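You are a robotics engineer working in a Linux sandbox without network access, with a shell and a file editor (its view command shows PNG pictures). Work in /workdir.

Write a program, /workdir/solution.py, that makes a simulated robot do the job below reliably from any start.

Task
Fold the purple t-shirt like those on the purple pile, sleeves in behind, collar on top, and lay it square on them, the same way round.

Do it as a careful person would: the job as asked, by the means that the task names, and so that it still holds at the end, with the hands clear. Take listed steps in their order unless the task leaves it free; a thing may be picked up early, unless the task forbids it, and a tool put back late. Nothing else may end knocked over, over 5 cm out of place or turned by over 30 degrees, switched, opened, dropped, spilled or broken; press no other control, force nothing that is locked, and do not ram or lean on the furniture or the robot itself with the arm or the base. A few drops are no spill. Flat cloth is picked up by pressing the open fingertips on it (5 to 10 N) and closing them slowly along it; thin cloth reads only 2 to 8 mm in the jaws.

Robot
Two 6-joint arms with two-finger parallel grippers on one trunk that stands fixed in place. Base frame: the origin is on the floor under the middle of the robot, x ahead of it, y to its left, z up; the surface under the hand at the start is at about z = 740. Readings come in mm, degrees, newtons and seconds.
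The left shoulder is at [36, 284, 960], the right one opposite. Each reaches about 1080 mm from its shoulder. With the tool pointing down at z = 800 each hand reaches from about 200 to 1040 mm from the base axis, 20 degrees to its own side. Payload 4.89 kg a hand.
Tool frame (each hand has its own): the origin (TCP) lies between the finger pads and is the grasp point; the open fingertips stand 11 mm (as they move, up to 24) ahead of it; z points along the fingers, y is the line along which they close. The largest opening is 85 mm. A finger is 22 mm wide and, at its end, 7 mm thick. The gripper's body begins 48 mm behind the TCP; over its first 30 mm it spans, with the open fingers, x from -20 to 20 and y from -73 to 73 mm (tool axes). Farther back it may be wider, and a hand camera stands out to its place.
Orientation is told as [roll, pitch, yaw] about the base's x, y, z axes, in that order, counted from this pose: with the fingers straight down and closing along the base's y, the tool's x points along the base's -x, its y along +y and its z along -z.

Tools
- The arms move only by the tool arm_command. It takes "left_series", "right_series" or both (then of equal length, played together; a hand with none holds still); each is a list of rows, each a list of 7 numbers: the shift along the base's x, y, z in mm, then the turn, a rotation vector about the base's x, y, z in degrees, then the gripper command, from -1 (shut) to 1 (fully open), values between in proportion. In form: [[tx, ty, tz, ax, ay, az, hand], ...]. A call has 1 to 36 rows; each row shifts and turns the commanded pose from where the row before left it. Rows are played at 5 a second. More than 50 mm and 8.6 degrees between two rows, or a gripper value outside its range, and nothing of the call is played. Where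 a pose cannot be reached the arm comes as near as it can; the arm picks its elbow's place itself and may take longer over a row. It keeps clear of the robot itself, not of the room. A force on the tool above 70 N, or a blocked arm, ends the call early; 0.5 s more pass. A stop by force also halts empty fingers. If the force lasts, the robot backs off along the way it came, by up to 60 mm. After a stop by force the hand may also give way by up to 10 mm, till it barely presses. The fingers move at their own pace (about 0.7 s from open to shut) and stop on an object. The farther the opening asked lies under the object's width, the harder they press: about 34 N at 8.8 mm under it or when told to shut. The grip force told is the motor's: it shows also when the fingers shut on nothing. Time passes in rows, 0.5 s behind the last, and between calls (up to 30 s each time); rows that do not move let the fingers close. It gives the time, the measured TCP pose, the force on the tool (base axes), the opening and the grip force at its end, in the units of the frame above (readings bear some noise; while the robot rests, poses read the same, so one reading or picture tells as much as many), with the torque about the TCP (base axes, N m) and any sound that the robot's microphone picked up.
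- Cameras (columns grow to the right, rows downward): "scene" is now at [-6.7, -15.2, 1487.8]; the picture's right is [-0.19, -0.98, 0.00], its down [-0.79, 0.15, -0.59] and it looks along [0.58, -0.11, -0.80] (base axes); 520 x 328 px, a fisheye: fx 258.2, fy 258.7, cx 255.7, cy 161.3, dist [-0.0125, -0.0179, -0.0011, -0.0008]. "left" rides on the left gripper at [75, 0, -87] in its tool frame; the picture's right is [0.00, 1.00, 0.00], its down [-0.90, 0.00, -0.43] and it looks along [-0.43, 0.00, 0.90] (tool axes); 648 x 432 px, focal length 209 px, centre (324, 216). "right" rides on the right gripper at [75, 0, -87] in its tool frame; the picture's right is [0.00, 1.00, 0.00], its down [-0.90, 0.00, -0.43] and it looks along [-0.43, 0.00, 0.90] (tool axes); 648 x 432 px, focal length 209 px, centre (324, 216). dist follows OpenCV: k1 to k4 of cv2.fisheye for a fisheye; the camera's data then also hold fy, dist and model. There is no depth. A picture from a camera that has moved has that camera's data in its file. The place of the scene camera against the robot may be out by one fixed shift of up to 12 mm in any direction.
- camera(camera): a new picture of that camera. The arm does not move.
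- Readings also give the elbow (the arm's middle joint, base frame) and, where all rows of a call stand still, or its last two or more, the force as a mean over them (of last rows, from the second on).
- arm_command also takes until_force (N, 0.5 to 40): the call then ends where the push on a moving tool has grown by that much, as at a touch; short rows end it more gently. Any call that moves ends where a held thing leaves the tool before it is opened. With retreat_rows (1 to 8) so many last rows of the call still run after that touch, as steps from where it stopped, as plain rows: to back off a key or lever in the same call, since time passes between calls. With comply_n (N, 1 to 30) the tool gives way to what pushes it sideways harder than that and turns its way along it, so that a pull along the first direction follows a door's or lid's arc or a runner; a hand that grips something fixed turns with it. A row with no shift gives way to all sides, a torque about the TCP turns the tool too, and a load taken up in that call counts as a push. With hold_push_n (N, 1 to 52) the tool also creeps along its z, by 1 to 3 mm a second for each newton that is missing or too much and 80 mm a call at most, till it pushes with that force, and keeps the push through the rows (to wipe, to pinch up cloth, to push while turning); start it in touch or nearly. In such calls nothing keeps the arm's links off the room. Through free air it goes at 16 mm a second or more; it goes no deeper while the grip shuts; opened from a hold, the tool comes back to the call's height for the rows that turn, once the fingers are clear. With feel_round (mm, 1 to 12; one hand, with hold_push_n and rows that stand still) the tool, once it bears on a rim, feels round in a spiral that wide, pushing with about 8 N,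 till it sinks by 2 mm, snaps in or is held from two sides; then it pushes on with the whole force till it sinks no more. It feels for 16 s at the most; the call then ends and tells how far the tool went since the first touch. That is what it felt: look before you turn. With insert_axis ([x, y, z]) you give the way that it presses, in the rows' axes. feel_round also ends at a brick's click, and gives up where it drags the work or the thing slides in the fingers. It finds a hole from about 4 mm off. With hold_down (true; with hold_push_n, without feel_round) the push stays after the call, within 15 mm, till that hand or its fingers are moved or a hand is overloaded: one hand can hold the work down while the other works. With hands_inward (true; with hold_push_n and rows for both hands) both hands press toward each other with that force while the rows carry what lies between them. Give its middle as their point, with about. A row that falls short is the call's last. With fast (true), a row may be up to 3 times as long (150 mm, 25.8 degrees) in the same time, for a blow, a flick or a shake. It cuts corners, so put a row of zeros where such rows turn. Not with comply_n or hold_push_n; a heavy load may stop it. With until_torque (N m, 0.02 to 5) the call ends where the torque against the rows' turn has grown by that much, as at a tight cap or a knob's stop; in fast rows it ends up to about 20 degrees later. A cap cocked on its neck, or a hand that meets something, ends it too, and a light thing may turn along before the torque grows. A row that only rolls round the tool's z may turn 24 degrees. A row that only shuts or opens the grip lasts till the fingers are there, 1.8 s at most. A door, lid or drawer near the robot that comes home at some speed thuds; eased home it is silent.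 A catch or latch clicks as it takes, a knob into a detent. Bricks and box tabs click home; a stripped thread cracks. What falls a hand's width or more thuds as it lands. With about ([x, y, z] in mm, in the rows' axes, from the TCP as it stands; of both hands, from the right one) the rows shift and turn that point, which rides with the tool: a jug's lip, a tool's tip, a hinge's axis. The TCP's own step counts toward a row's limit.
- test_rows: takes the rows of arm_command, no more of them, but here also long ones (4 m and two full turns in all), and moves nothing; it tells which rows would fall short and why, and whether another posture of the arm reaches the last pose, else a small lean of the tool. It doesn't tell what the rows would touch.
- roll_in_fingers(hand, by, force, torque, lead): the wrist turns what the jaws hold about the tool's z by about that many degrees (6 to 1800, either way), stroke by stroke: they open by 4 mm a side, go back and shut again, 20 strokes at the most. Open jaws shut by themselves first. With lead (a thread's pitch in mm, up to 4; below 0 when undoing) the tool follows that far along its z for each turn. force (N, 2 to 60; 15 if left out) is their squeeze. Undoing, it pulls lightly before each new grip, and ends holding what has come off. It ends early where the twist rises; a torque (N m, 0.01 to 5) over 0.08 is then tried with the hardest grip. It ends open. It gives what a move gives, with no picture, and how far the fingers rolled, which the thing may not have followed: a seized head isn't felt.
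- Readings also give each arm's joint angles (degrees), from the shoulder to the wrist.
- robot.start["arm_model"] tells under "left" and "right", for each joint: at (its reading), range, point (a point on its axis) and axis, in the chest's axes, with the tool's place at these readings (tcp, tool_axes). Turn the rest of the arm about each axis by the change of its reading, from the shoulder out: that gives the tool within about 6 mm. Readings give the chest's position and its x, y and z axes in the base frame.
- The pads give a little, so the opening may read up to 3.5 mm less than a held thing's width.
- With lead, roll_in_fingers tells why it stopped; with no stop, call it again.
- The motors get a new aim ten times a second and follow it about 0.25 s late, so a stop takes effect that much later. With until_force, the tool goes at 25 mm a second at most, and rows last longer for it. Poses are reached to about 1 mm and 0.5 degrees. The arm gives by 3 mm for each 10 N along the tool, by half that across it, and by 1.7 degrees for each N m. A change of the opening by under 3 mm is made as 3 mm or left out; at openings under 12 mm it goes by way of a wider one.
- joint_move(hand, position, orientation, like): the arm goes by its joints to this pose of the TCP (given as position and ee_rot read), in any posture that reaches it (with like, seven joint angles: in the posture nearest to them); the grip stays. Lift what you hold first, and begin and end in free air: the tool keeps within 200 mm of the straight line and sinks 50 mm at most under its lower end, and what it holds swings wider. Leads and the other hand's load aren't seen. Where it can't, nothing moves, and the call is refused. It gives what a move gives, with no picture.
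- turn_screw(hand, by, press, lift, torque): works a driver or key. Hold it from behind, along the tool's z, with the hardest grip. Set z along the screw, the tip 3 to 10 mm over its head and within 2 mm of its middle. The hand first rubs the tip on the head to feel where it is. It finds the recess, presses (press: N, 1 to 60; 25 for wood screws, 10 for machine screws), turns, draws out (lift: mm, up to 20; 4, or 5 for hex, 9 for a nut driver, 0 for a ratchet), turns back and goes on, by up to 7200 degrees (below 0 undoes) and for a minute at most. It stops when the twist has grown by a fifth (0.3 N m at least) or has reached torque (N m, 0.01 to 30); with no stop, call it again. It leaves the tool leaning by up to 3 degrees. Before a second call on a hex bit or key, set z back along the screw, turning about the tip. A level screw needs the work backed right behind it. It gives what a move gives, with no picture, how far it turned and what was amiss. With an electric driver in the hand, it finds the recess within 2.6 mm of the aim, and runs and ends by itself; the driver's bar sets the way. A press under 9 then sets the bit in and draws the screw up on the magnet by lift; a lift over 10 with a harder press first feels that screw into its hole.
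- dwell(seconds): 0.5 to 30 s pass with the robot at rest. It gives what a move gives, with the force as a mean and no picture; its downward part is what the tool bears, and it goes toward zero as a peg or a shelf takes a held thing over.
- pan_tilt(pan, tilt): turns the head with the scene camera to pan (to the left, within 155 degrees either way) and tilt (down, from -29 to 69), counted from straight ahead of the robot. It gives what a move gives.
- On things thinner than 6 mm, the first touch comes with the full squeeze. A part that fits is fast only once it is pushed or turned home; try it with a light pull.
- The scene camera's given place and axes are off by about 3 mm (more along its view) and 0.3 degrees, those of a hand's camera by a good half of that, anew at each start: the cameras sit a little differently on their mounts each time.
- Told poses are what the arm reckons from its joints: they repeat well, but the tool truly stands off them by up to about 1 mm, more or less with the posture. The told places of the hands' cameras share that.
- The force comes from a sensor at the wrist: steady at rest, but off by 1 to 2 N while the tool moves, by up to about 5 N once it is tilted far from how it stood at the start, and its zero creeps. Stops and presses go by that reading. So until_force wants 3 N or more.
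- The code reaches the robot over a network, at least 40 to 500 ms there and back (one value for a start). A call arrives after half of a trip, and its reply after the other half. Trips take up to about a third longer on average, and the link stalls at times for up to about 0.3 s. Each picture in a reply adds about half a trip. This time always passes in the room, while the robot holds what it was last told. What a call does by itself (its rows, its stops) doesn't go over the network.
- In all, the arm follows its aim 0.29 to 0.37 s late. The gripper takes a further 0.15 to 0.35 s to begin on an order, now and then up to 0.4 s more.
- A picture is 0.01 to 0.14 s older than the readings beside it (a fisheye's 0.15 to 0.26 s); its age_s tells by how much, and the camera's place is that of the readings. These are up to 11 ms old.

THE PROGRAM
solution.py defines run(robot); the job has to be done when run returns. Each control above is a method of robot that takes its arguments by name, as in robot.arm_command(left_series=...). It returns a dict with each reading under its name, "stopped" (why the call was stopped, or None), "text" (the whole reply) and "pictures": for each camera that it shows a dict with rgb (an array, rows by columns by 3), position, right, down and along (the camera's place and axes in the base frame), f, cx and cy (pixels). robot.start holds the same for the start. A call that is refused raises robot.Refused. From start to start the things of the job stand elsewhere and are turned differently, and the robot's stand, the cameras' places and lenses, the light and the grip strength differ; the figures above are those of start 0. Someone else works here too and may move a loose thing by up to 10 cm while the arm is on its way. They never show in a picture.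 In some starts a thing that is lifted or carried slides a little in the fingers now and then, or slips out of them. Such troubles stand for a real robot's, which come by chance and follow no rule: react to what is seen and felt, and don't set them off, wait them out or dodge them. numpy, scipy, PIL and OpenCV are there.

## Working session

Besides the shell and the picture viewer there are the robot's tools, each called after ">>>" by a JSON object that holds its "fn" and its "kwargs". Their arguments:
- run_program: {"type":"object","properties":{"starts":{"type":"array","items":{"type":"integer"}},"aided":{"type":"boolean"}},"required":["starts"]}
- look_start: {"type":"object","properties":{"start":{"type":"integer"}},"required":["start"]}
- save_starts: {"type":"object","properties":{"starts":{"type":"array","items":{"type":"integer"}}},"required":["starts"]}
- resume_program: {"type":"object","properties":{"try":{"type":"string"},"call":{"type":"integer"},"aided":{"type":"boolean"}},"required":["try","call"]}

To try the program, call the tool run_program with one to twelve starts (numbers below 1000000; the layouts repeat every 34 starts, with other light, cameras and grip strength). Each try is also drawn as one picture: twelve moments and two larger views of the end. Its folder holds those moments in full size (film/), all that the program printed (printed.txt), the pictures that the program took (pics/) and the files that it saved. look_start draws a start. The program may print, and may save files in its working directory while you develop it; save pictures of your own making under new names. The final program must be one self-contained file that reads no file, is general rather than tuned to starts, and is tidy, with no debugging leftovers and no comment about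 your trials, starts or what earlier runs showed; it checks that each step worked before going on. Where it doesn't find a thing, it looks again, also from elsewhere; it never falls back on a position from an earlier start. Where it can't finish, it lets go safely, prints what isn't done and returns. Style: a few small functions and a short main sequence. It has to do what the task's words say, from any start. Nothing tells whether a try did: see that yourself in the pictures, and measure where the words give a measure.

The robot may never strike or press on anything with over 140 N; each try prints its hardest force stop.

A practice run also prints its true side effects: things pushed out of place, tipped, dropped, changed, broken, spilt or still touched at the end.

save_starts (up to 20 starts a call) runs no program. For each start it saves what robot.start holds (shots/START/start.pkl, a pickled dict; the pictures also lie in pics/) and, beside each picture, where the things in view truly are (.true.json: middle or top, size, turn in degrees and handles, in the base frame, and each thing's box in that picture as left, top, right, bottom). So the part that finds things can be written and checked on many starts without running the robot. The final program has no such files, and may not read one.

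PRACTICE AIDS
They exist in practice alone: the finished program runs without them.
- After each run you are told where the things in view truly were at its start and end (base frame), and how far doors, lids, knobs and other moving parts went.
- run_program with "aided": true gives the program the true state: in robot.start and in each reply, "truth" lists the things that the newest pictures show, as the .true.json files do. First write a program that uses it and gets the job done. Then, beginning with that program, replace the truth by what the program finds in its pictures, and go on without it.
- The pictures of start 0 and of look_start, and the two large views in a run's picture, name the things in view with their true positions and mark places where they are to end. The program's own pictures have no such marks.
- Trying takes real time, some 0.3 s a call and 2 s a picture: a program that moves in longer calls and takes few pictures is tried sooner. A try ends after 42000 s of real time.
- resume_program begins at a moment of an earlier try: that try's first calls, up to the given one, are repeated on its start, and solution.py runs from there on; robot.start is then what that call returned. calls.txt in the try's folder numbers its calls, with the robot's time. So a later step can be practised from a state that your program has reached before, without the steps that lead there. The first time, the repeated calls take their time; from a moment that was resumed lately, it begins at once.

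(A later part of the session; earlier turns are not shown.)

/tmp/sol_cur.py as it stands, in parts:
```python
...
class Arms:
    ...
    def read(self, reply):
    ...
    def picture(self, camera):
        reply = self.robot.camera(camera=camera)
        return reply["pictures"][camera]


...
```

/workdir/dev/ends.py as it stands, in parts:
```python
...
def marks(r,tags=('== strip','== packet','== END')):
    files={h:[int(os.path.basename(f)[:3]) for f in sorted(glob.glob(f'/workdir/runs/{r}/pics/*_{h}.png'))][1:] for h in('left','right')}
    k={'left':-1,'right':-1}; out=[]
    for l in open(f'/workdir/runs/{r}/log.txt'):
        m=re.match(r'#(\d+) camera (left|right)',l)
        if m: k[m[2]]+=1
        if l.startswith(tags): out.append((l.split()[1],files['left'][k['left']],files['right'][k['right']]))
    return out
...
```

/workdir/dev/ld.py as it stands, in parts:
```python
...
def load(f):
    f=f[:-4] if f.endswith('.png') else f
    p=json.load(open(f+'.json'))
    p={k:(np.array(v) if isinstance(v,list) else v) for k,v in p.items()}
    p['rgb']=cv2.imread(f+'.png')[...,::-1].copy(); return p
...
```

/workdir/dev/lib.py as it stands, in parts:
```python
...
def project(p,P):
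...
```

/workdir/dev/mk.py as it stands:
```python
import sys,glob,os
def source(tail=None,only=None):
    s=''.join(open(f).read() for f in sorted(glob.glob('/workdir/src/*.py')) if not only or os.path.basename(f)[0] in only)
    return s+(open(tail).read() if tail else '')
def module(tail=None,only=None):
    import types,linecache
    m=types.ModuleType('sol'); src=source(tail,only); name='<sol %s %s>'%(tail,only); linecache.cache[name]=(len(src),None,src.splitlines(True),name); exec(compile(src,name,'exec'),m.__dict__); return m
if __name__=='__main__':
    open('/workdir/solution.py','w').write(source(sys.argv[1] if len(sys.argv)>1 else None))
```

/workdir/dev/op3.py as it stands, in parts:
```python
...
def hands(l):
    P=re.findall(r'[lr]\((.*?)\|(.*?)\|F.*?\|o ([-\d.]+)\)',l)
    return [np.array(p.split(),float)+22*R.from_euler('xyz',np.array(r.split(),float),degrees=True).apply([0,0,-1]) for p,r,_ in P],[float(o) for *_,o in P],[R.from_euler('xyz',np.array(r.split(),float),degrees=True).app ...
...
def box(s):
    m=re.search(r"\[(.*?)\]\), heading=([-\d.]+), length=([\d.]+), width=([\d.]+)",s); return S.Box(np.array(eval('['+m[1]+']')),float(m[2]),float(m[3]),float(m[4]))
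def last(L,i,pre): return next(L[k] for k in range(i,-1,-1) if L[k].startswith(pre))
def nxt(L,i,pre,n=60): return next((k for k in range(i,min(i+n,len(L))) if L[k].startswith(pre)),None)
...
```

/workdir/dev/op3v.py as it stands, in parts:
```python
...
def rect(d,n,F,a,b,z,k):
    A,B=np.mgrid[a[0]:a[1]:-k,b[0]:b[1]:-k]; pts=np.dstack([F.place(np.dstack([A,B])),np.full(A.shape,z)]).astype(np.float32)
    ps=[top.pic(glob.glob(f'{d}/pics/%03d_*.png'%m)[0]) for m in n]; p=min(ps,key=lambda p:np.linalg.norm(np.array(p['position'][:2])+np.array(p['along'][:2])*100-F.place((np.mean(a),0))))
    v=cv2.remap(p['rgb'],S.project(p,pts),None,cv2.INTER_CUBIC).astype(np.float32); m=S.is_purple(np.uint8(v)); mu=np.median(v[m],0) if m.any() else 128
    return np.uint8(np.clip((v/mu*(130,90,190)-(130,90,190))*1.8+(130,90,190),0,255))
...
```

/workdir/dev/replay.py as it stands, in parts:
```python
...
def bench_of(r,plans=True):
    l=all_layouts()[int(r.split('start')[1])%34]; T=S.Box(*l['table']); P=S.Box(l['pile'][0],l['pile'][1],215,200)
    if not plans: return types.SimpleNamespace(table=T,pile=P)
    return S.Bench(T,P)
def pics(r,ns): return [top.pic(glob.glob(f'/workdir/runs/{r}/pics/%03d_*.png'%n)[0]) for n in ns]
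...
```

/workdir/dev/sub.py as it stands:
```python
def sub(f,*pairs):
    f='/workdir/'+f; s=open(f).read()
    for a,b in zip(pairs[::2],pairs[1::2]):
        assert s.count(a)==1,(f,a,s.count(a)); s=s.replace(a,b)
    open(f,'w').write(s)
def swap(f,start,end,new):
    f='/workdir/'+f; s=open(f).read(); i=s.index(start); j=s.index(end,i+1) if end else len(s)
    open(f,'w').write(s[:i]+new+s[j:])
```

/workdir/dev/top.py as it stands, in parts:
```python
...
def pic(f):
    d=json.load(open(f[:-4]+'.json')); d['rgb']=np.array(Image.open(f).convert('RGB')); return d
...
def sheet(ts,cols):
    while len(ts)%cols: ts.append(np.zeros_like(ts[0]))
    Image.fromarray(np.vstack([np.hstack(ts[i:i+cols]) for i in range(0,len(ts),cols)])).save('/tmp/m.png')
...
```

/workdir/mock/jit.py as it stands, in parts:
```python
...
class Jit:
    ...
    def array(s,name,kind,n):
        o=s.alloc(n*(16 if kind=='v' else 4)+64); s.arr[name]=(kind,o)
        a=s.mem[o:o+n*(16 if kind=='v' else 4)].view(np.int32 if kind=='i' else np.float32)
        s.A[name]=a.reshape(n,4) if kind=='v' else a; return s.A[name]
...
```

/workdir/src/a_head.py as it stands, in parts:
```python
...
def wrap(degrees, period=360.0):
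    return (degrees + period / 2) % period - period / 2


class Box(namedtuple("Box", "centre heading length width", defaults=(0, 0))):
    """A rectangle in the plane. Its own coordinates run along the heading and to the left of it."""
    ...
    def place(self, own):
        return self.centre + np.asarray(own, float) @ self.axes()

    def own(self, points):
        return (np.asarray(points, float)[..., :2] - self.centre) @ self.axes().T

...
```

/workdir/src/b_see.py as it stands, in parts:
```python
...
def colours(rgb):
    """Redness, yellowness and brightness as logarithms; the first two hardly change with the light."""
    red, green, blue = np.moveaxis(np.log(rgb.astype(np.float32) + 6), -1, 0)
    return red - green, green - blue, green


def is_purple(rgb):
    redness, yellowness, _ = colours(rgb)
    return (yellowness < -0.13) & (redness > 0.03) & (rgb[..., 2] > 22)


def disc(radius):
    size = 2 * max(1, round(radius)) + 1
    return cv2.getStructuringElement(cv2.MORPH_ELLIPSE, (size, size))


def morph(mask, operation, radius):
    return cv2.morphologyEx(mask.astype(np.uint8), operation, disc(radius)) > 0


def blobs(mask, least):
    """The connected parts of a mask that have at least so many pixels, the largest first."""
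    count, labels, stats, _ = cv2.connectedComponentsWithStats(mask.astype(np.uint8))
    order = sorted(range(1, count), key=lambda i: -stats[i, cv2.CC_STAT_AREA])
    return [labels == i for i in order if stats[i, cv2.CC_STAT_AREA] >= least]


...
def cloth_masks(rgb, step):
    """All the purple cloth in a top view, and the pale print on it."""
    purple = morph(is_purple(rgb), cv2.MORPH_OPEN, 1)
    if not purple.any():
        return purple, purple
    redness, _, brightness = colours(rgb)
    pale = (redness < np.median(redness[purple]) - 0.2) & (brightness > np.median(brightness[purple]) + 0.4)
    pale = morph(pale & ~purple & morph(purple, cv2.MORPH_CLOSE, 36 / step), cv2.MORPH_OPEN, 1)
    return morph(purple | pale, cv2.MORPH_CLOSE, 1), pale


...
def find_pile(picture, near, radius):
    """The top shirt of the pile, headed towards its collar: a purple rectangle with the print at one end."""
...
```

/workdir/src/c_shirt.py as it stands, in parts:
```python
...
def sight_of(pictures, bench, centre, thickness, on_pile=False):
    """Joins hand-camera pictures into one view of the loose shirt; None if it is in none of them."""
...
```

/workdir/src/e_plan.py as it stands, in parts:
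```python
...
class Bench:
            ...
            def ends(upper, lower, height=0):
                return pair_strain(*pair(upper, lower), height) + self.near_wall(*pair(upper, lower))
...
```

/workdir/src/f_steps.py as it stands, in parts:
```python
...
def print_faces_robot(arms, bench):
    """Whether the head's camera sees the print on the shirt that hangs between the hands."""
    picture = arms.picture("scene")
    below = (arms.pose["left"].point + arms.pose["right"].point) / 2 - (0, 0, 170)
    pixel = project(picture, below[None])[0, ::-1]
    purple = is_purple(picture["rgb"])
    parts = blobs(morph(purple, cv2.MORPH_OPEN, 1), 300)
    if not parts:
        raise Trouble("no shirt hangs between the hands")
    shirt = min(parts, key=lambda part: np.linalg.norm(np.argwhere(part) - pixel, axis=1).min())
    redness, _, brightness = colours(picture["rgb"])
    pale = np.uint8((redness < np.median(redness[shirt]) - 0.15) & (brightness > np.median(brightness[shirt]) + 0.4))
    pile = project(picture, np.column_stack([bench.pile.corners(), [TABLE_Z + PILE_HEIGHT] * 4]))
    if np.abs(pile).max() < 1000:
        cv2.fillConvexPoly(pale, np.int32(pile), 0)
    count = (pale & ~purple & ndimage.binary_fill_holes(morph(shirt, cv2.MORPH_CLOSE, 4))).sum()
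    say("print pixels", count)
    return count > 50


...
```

```bash
cd /workdir; python3 - <<'E'
import sys; sys.path.insert(0,'dev')
from sub import sub,swap
import glob
for f in glob.glob('src/*.py'):
    if 'def disc' in open(f).read(): print(f); F=f
sub(F,'''def disc(radius):''','''def is_pale(rgb, cloth):
    """Where the picture is nearly white, judged against the cloth in the same light."""
    redness, yellowness, brightness = colours(rgb)
    usual = np.median(brightness[cloth])
    return (redness < np.median(redness[cloth]) / 2) & (yellowness < 0.18) & (brightness > min(usual + 0.35, (usual + np.log(261)) / 2))


def disc(radius):''',
'''    redness, _, brightness = colours(rgb)
    pale = (redness < np.median(redness[purple]) - 0.2) & (brightness > np.median(brightness[purple]) + 0.4)
    pale = morph(pale & ~purple''','''    pale = morph(is_pale(rgb, purple) & ~purple''')
sub('src/f_steps.py','''    redness, _, brightness = colours(picture["rgb"])
    pale = np.uint8((redness < np.median(redness[shirt]) - 0.15) & (brightness > np.median(brightness[shirt]) + 0.4))
''','''    pale = np.uint8(is_pale(picture["rgb"], shirt))
''')
E
python3 dev/mk.py dev/tail.py
cat > /tmp/p1.py <<'E'
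import sys,glob,os,re; sys.path[:0]=['/workdir/dev','/workdir/mock','/workdir']
import top,ends,numpy as np,solution as S,types,cv2
from replay import bench_of,pics
from op3 import hands,last
from multiprocessing import Pool
def one(r):
    d='/workdir/runs/'+r; L=open(d+'/log.txt').read().split('\n'); b=bench_of(r,False); files=sorted(glob.glob(d+'/pics/*_scene.png'))[1:]; k=-1; txt=r+' hang:'; out=[]; S.say=lambda *a:out.append(a[-1])
    for i,l in enumerate(L):
        if re.match(r'#\d+ camera scene',l): k+=1
        if l.startswith('== print pixels'):
            H,_,_=hands(next(L[j] for j in range(i,-1,-1) if ' l(' in L[j])); p=top.pic(files[k])
            a=types.SimpleNamespace(picture=lambda c:p,pose={h:types.SimpleNamespace(point=q) for h,q in zip(S.HANDS,H)}); S.print_faces_robot(a,b); txt+=f' {l.split()[-1]}>{out[-1]}'
    txt+='\n   look:'
    for (t,a,c),l in zip(ends.marks(r,('== LOOK',)),[l for l in L if l.startswith('== LOOK')]):
        ps=pics(r,(a,c)); s=S.sight_of(ps,b,np.mean([p['position'][:2] for p in ps],0),4)
        txt+=f' {float(l.split()[5]):.0f}>{s.print_area if s else -1:.0f}'
    return txt
for t in Pool(2).map(one,[os.path.basename(d) for d in sorted(glob.glob('/workdir/runs/021_*')+glob.glob('/workdir/runs/018_*'))]): print(t)
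E
time python3 /tmp/p1.py
```

```text
src/b_see.py
018_start171 hang: 20>20 257>183 3>0 396>223 418>204 2>1 358>167 2>1 363>247 11>10 367>237 5>3 221>165
   look: 956>1081 0>0 2031>2194 0>0 4119>4281 5000>5138 0>0 3362>3481 0>0 4525>4781 0>0 3981>4144 0>0 3244>3519
018_start173 hang: 628>288 2>2 5>5 477>352 463>298 7>6
   look: 1300>1350 4900>5000 62>112 2919>3075 5019>5131 4356>4612 4400>4550 5275>5362
018_start176 hang: 507>191 5>0 354>115
   look: 1431>1469 4981>4888 5262>5219 4662>4750 4962>5181
018_start181 hang: 607>264 15>14 547>273 499>177 2>2
   look: 531>538 4431>4525 3369>3606 4650>5006 0>0 3912>4069 4788>5212
018_start187 hang: 607>340 4>5 576>317 2>2 491>317 488>282
   look: 50>125 4162>4288 350>425 5381>5481 5400>5450 3981>3975 3738>3862 5056>5069
018_start191 hang: 663>138 4>3 512>104 6>0
   look: 781>831 4738>5519 5306>5675 3750>3956 4419>4894 5175>5494
018_start193 hang: 504>396 5>2 408>269 3>4 296>229 0>0 0>0 88>83 1>3 96>84 3>3 399>253 2>1
   look: 0>6 3900>4644 0>50 4856>5406 0>0 4081>4406 0>0 0>275 606>869 0>0 594>750 0>125 4262>4706 0>0
018_start202 hang: 502>185 1>1
   look: 0>0 4775>5119 3469>3856
021_start205 hang: 534>272 341>262 0>1 342>333
   look: 419>381 4431>4000 4244>4856 4594>5238 4681>5325
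021_start208 hang: 698>234 481>127 22>20 5>3 508>121 2>1
   look: 988>1019 4850>5069 4444>4619 4881>4956 4862>4912 4406>4394 4769>4800 5031>5131 0>0
021_start211 hang: 635>81 2>0 0>0 586>240
   look: 19>69 3644>4150 4300>4606 5056>5212 5112>5319
021_start217 hang: 485>299 2>1 369>244 393>243 4>3 4>3 329>207 2>2 0>0 98>98
   look: 306>5306 5150>5688 3119>581 5262>5875 0>0 4988>5394 5056>5481 5188>5425 5394>5769 4619>4706 4831>5050 0>0 0>0
021_start218 hang: 622>35 15>7 693>49 19>18 550>87 2>0 583>77 606>46
   look: 112>119 3444>4956 0>5619 4638>5456 4419>5262 0>0 3944>5225 0>5575 3388>5162 3931>4862 4425>5219
021_start223 hang: 648>186 1>0 527>132 3>0 491>134 25>1 2>2 3>1 5>2 207>72
   look: 312>375 4694>4756 5238>5231 5119>5150 4800>5056 5256>5412 5144>5231 0>0 4544>4669 5069>5069 5356>5419 4244>4294
021_start232 hang: 46>26 6>3 12>9 389>206 377>228 6>5
   look: 125>5231 0>5475 0>6244 0>6156 4975>3775 5125>3494 4956>5000 1625>1725 2556>8350
021_start236 hang: 453>189 7>3 430>166 10>7 427>171 6>5
   look: 25>25 3706>4019 4169>4425 4919>5394 5175>5600 3219>3462 4875>5219 4256>4650 4819>5344
real	0m20.229s
user	0m31.089s
sys	0m2.084s
```

```bash
cd /workdir; cat > /tmp/p2.py <<'E'
import sys,glob,os,re; sys.path[:0]=['/workdir/dev','/workdir/mock','/workdir']
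import top,ends,numpy as np,solution as S,types,cv2
from op3 import hands,last
from scipy import ndimage
ts=[]
for r in [os.path.basename(d) for d in sorted(glob.glob('/workdir/runs/021_*')+glob.glob('/workdir/runs/018_*'))]:
    d='/workdir/runs/'+r; L=open(d+'/log.txt').read().split('\n'); files=sorted(glob.glob(d+'/pics/*_scene.png'))[1:]; k=-1
    for i,l in enumerate(L):
        if re.match(r'#\d+ camera scene',l): k+=1
        if l.startswith('== print pixels') and int(l.split()[-1])>300:
            H,_,_=hands(next(L[j] for j in range(i,-1,-1) if ' l(' in L[j])); p=top.pic(files[k]); rgb=p['rgb']
            px=S.project(p,(np.mean(H,0)-(0,0,170))[None])[0,::-1]; pur=S.is_purple(rgb); shirt=min(S.blobs(S.morph(pur,cv2.MORPH_OPEN,1),300),key=lambda q:np.linalg.norm(np.argwhere(q)-px,axis=1).min())
            hole=S.morph(ndimage.binary_fill_holes(shirt)&~pur,cv2.MORPH_ERODE,1); c=np.array(S.colours(rgb))
            if hole.sum()>20: print(r[9:],'shirt %.2f %.2f %.2f print %.2f %.2f %.2f'%(*np.median(c[:,shirt],1),*np.median(c[:,hole],1)))
            break
E
python3 /tmp/p2.py
```

```text
171 shirt 0.34 -0.53 4.22 print 0.09 0.18 5.31
173 shirt 0.31 -0.55 3.99 print 0.10 0.20 5.08
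176 shirt 0.43 -0.51 4.29 print 0.13 0.20 5.39
181 shirt 0.34 -0.50 3.99 print 0.07 0.21 5.28
187 shirt 0.29 -0.53 3.91 print 0.08 0.19 5.02
191 shirt 0.37 -0.45 4.01 print 0.12 0.29 5.28
193 shirt 0.34 -0.54 4.28 print 0.06 0.15 5.33
202 shirt 0.37 -0.50 4.16 print 0.10 0.22 5.30
205 shirt 0.32 -0.53 4.19 print 0.08 0.20 5.30
208 shirt 0.41 -0.48 4.01 print 0.10 0.23 5.28
211 shirt 0.45 -0.40 4.11 print 0.17 0.27 5.19
217 shirt 0.33 -0.54 4.16 print 0.09 0.17 5.29
218 shirt 0.37 -0.43 4.11 print 0.17 0.30 5.06
223 shirt 0.40 -0.48 4.11 print 0.12 0.25 5.30
232 shirt 0.39 -0.51 4.30 print 0.10 0.17 5.38
236 shirt 0.37 -0.47 4.04 print 0.10 0.21 5.27
```

```bash
cd /workdir; python3 - <<'E'
import sys; sys.path.insert(0,'dev')
from sub import sub,swap
swap('src/b_see.py','def is_pale','def disc','''def is_pale(rgb, cloth, most_yellow=0.2):
    """Where the picture is nearly white, judged against the cloth in the same light."""
    redness, yellowness, brightness = colours(rgb)
    usual = np.median(brightness[cloth])
    return ((redness < np.median(redness[cloth]) - 0.15) & (yellowness < most_yellow)
            & (brightness > min(usual + 0.4, (usual + np.log(261)) / 2)))


''')
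sub('src/f_steps.py','is_pale(picture["rgb"], shirt)','is_pale(picture["rgb"], shirt, 1)')
E
python3 dev/mk.py dev/tail.py; python3 /tmp/p1.py | head -40; ls shots | wc -l; ls shots/0 shots/0/pics; cat dev/layouts.py | head -20
```

```text
018_start171 hang: 20>20 257>257 3>3 396>396 418>418 2>2 358>358 2>2 363>363 11>11 367>367 5>5 221>221
   look: 956>1081 0>0 2031>2194 0>0 4119>4262 5000>5138 0>0 3362>3481 0>0 4525>4781 0>0 3981>4131 0>0 3244>3519
018_start173 hang: 628>628 2>2 5>5 477>477 463>463 7>7
   look: 1300>1350 4900>5000 62>112 2919>3062 5019>5069 4356>4531 4400>4475 5275>5350
018_start176 hang: 507>507 5>5 354>354
   look: 1431>1438 4981>4888 5262>5219 4662>4750 4962>5181
018_start181 hang: 607>607 15>15 547>547 499>499 2>2
   look: 531>525 4431>4525 3369>3606 4650>5006 0>0 3912>4069 4788>5175
018_start187 hang: 607>607 4>4 576>576 2>2 491>491 488>488
   look: 50>131 4162>4250 350>438 5381>5444 5400>5450 3981>4000 3738>3831 5056>5069
018_start191 hang: 663>663 4>4 512>512 6>6
   look: 781>831 4738>5569 5306>5719 3750>3994 4419>4944 5175>5569
018_start193 hang: 504>504 5>5 408>408 3>3 296>296 0>0 0>0 88>88 1>1 96>96 3>3 399>399 2>2
   look: 0>6 3900>4644 0>50 4856>5406 0>31 4081>4406 0>0 0>144 606>869 0>0 594>750 0>119 4262>4706 0>0
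018_start202 hang: 502>502 1>1
   look: 0>0 4775>5162 3469>3919
021_start205 hang: 534>534 341>341 0>0 342>342
   look: 419>375 4431>3975 4244>4838 4594>5238 4681>5319
021_start208 hang: 698>698 481>481 22>22 5>5 508>508 2>2
   look: 988>1000 4850>5069 4444>4619 4881>4956 4862>4912 4406>4394 4769>4800 5031>5125 0>0
021_start211 hang: 635>635 2>2 0>0 586>586
   look: 19>69 3644>4150 4300>4606 5056>5212 5112>5319
021_start217 hang: 485>485 2>2 369>369 393>393 4>4 4>4 329>329 2>2 0>0 98>98
   look: 306>5519 5150>5681 3119>581 5262>5875 0>0 4988>5394 5056>5550 5188>5425 5394>5769 4619>4706 4831>5050 0>0 0>0
021_start218 hang: 622>622 15>15 693>693 19>19 550>550 2>2 583>583 606>606
   look: 112>119 3444>4956 0>5550 4638>5456 4419>5256 0>31 3944>5206 0>5575 3388>5075 3931>4850 4425>5206
021_start223 hang: 648>648 1>1 527>527 3>3 491>491 25>25 2>2 3>3 5>5 207>207
   look: 312>375 4694>4756 5238>5231 5119>5150 4800>5056 5256>5412 5144>5231 0>0 4544>4669 5069>5069 5356>5419 4244>4294
021_start232 hang: 46>46 6>6 12>12 389>389 377>377 6>6
   look: 125>5812 0>6169 0>6850 0>6738 4975>3775 5125>3562 4956>5012 1625>1725 2556>9169
021_start236 hang: 453>453 7>7 430>430 10>10 427>427 6>6
   look: 25>25 3706>4019 4169>4425 4919>5394 5175>5594 3219>3450 4875>5219 4256>4650 4819>5344
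36
shots/0:
pics
start.pkl

shots/0/pics:
000_left.json
000_left.png
000_left.true.json
000_right.json
000_right.png
000_right.true.json
000_scene.json
000_scene.png
000_scene.true.json
import sys,pickle,os;sys.path[:0]=['/workdir/dev','/workdir/mock']
from world import *
def all_layouts():
    f='/workdir/dev/layouts.pkl'
    if not os.path.exists(f):
        L=[]
        for n in range(34):
            st,P,tee,T=layout(n); L.append(dict(table=tuple(T),pile=tuple(P[0]),tee=tee))
        pickle.dump(L,open(f,'wb'))
    return pickle.load(open(f,'rb'))
def px(p,k=7.): p=np.asarray(p,float); return np.stack([(1100-p[...,1])/k,(1500-p[...,0])/k],-1).astype(np.int32)
def canvas(l,k=7.):
    im=np.full((int(1600/k),int(1950/k),3),255,np.uint8); T=S0.Box(*l['table']); P=S0.Box(*l['pile'])
    cv2.fillPoly(im,[px(T.corners(),k)],(170,210,240)); cv2.fillPoly(im,[px(P.corners(),k)],(180,60,150)); cv2.line(im,px(P.centre,k),px(P.place((122,0)),k),(255,255,255),1)
    for h,c in zip(HANDS,((255,0,0),(0,0,255))):
        for r in(300,895,1035): cv2.circle(im,px(S0.BASE[h],k),int(r/k),c,1)
    return im
if __name__=='__main__':
    ims=[]
    for n,l in enumerate(all_layouts()):
```

```bash
cd /workdir; cat > dev/piles.py <<'E'
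"""find_pile on every saved start against the truth"""
import sys,glob,json,pickle; sys.path[:0]=['/workdir']
import numpy as np,solution as S
from multiprocessing import Pool
def one(d):
    st=pickle.load(open(d+'/start.pkl','rb')); T=json.load(open(d+'/pics/000_scene.true.json')); T=T if isinstance(T,list) else T.get('things',T)
    P=[t for t in T if t['name'].startswith('folded')]
    b=S.find_pile(st['pictures']['scene'],np.array([600.,0]),800)
    if not P: return d[15:]+' no truth '+str(b is not None)
    p=max(P,key=lambda t:t['centre'][2])
    return d[15:]+(' MISSED' if b is None else ' %.0f %.0f'%(np.linalg.norm(b.centre-p['centre'][:2]),S.wrap(b.heading-p['yaw']-90)))
print(' | '.join(Pool(2).map(one,sorted(glob.glob('/workdir/shots/*')))))
E
python3 dev/piles.py
```

```text
0 19 -1 | 1 10 -1 | 10 15 -1 | 11 5 -1 | 12 31 -1 | 13 21 -1 | 14 18 -1 | 15 21 -1 | 16 7 -2 | 17 MISSED | 18 13 -1 | 19 13 -1 | 2 23 1 | 20 18 -1 | 21 20 -1 | 22 12 -1 | 23 19 -2 | 24 4 -2 | 25 6 -2 | 26 12 -2 | 27 16 -1 | 28 10 -2 | 29 6 -1 | 3 MISSED | 30 1 -1 | 31 21 -2 | 32 20 -2 | 33 25 -0 | 34 12 -1 | 35 15 -2 | 4 12 -2 | 5 20 -2 | 6 22 -2 | 7 20 -1 | 8 MISSED | 9 14 -1
```

```bash
cd /workdir; cat dev/op2.py | head -40; python3 dev/op2.py '018_*' '021_*' | cut -c1-220
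```

```text
import sys; sys.path[:0]=['/workdir/dev','/workdir']
from op3 import *
for g in sys.argv[1:]:
  for f in sorted(glob.glob(f'/workdir/runs/{g}/log.txt')):
    L=open(f).read().split('\n')
    for i,l in enumerate(L):
        if not l.startswith('== grips'): continue
        k=nxt(L,i,'== strip',40)
        if k is None: continue
        pl=last(L,i,'== plan'); side=int(re.search(r"\) (-?1) \[",pl)[1]); B=box(L[k]); C,N,_=truth(last(L,i,'     T')); C2,N2,_=truth(last(L,k,'     T'))
        F=S.Box(B.place((B.own(N2)[0]-460,0)),B.heading); own=lambda p:F.own(p)*(1,side); t=2+int(own(C[3])[1]>own(C[2])[1]); h=int(own(C[1])[1]>own(C[0])[1])
        I=[m for m in range(i,k) if L[m].startswith('#') and len(hands(L[m])[1])==2]; m=next(m for m in I if max(hands(L[m])[1])<15); H,o,_=hands(L[m]); u=int(own(H[1])[0]>own(H[0])[0])
        m2=next(q for q in I if q>m and min(hands(L[q])[1])>15); H2,_,Z=hands(L[m2]); f2=lambda p:'%3.0f,%4.0f'%tuple(own(p))
        print(f[14:-8].replace('_start',' '),'%2d'%side,'N',f2(N),'>',f2(N2),'tip',f2(C[t]),'grip',f2(H[u]),'%.1f'%o[u],'> grip',f2(H2[u]),'tip',f2(C2[t]),'| tip1',f2(C2[5-t]),'hem',f2(C[h]),'>',f2(C2[h]),f2(C2[1-h]),'W%.0f'%B.width,L[k].split('widths')[-1].replace('.',''))
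018 173 -1 N 462,   1 > 460,  -0 tip 359, 250 grip 349, 241 2.9 > grip 350, -19 tip 345, -45 | tip1 378,  66 hem -15, 135 > -13,  67   5, -36 W197  [203 202 199 191 195]
018 173  1 N 461,  23 > 460,  22 tip 333, 228 grip 345, 229 5.0 > grip 349,   3 tip 339,  15 | tip1 368,  51 hem -14, 103 > -13,  99  13, -30 W203  [213 209 205 199 196]
018 176 -1 N 461,  10 > 460,  10 tip 332, 223 grip 345, 201 1.7 > grip 346,   2 tip 328,  52 | tip1 373,  52 hem -25, 113 > -22,  91   8, -40 W198  [212 200 201 192 190]
018 181  1 N 462,   0 > 460,   2 tip 351, 244 grip 339, 237 2.9 > grip 343, -27 tip 349, -31 | tip1 362,  54 hem -12, 125 >  -9,  67   7, -41 W202  [211 204 204 203 206]
018 187  1 N 459,  24 > 460,  23 tip 337, 224 grip 348, 229 6.4 > grip 346, -15 tip 333,   4 | tip1 387,  49 hem  -7,  99 >  -8,  90  26, -33 W196  [203 207 197 193 188]
018 187 -1 N 462,   7 > 460,   9 tip 353, 255 grip 347, 244 2.4 > grip 348, -16 tip 349, -19 | tip1 389,  34 hem -12, 131 > -11,  92  11, -50 W211  [225 213 210 207 215]
018 191 -1 N 461,  18 > 460,  16 tip 334, 264 grip 328, 249 2.5 > grip 336, -25 tip 334, -35 | tip1 399,  34 hem -31, 121 > -29,  77  24, -37 W203  [209 204 204 206 203]
018 191  1 N 460,   5 > 460,   4 tip 353, 208 grip 358, 220 3.6 > grip 353, -10 tip 357,   6 | tip1 360,  47 hem  -6, 118 >  -3,  75   1, -37 W195  [214 201 199 192 185]
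018 202 -1 N 461,   1 > 460,  -7 tip 342, 234 grip 350, 226 3.5 > grip 351,  -2 tip 333, -21 | tip1 371,  71 hem -15, 108 >  -7, 104  23, -36 W198  [216 203 198 195 184]
021 205  1 N 463,  -9 > 460,  -6 tip 360, 254 grip 351, 245 2.3 > grip 353, -32 tip 355, -45 | tip1 353,  53 hem  -4, 111 >  -3,  71 -12, -46 W203  [208 208 206 204 201]
021 208 -1 N 461,  14 > 460,  10 tip 359, 231 grip 345, 226 3.5 > grip 349,  -5 tip 351,  -7 | tip1 380,  44 hem  -3, 108 >   3,  82  20, -64 W201  [221 202 204 201 203]
021 211 -1 N 466,   8 > 460,   9 tip 341, 254 grip 338, 240 2.5 > grip 343, -17 tip 336, -28 | tip1 353,  52 hem -18, 124 > -18,  81  14, -41 W204  [208 207 210 204 199]
021 218  1 N 461,   9 > 460,   8 tip 366, 256 grip 351, 246 2.6 > grip 353, -18 tip 362, -30 | tip1 365,  40 hem  21, 100 >  15, 105   7, -47 W215  [217 221 221 209 203]
021 232  1 N 463, -12 > 460, -10 tip 366, 252 grip 358, 243 2.6 > grip 351, -27 tip 352, -29 | tip1 349,  42 hem  -4, 120 >   4,  93  -4, -45 W204  [197 206 209 205 200]
021 236  1 N 462, -15 > 460, -15 tip 364, 243 grip 357, 232 2.7 > grip 357, -18 tip 358, -22 | tip1 362,  61 hem  -0, 112 >   0,  86 -13, -34 W202  [205 206 202 201 198]
021 236 -1 N 462,  23 > 460,  20 tip 334, 267 grip 329, 252 2.1 > grip 340, -11 tip 336,  -3 | tip1 368,  44 hem -15, 102 > -16, 104   4, -62 W210  [224 214 211 207 204]
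```

```bash
cd /workdir; cat > dev/op1v.py <<'E'
"""python3 dev/op1v.py COLS RUNGLOB...: state before the first fold with the grips (above), and its result (below), in the shirt's frame"""
import sys,glob,os,re; sys.path[:0]=['/workdir/dev','/workdir']
from op3 import *
import top,ends,cv2
def rect(d,n,F,side,a,b,z,k):
    A,B=np.mgrid[a[0]:a[1]:-k,b[0]:b[1]:-k]; xy=F.place(np.dstack([A,B*side])); pts=np.dstack([xy,np.full(A.shape,z)]).astype(np.float32)
    ps=[top.pic(glob.glob(f'{d}/pics/%03d_*.png'%m)[0]) for m in n]; vs=[cv2.remap(p['rgb'],S.project(p,pts),None,cv2.INTER_CUBIC) for p in ps]
    w=np.linalg.norm(xy-ps[0]['position'][:2],axis=-1)<np.linalg.norm(xy-ps[1]['position'][:2],axis=-1)
    for i in (0,1):
        m=S.is_purple(vs[i]); mu=np.median(vs[i][m],0) if m.any() else 128; vs[i]=np.uint8(np.clip((vs[i]/mu*(130,90,190)-(130,90,190))*1.8+(130,90,190),0,255))
    return np.ascontiguousarray(np.where(w[...,None],vs[0],vs[1]))
def frame(s):
    m=re.search(r"\[(.*?)\]\), heading=([-\d.]+)",s); return S.Box(np.array(eval('['+m[1]+']')),float(m[2]))
if __name__=='__main__':
  ts=[]; cols=int(sys.argv[1]); k=560*cols/1800
  for g in sys.argv[2:]:
   for d in sorted(glob.glob(f'/workdir/runs/{g}')):
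    r=os.path.basename(d); L=open(d+'/log.txt').read().split('\n'); T=('== LOOK','== crease'); M=ends.marks(r,T); I=[i for i,l in enumerate(L) if l.startswith(T)]
    for q,(i,m) in enumerate(zip(I,M)):
        if m[0]!='crease' or M[q-1][0]!='LOOK': continue
        pl=last(L,i,'== plan'); side=int(re.search(r"\) (-?1) \[",pl)[1]); F=frame(L[I[q-1]]); j=next(x for x in range(i,0,-1) if L[x].startswith('== op1 reads')); H,o,_=hands(last(L,j,'#'))
        v=rect(d,M[q-1][1:],F,-side,(510,-50),(280,-280),745,k)
        for h in F.own(H): cv2.circle(v,(int((280+h[1]*side)/k),int((510-h[0])/k)),4,(255,255,0),2)
        w=rect(d,m[1:],frame(pl),side,(510,-50),(330,-230),745,k); n=nxt(L,i+1,'== grips',4) or nxt(L,i+1,'== TROUBLE',4)
        cv2.putText(v,f"{r[9:]} {pl.split('[')[-1][1]}{side} c{float(pl.split()[2]):.0f} {L[j][12:]}",(4,14),0,0.45,(0,0,0),2); cv2.putText(w,'ok' if n and 'grips' in L[n] else 'REJECTED',(4,14),0,0.5,(0,0,0),2); ts.append(np.vstack([v,w]))
  top.sheet(ts,cols)
E
rm -f /tmp/m.png; python3 dev/op1v.py 6 '021_*'
```

```text
(no output)
```

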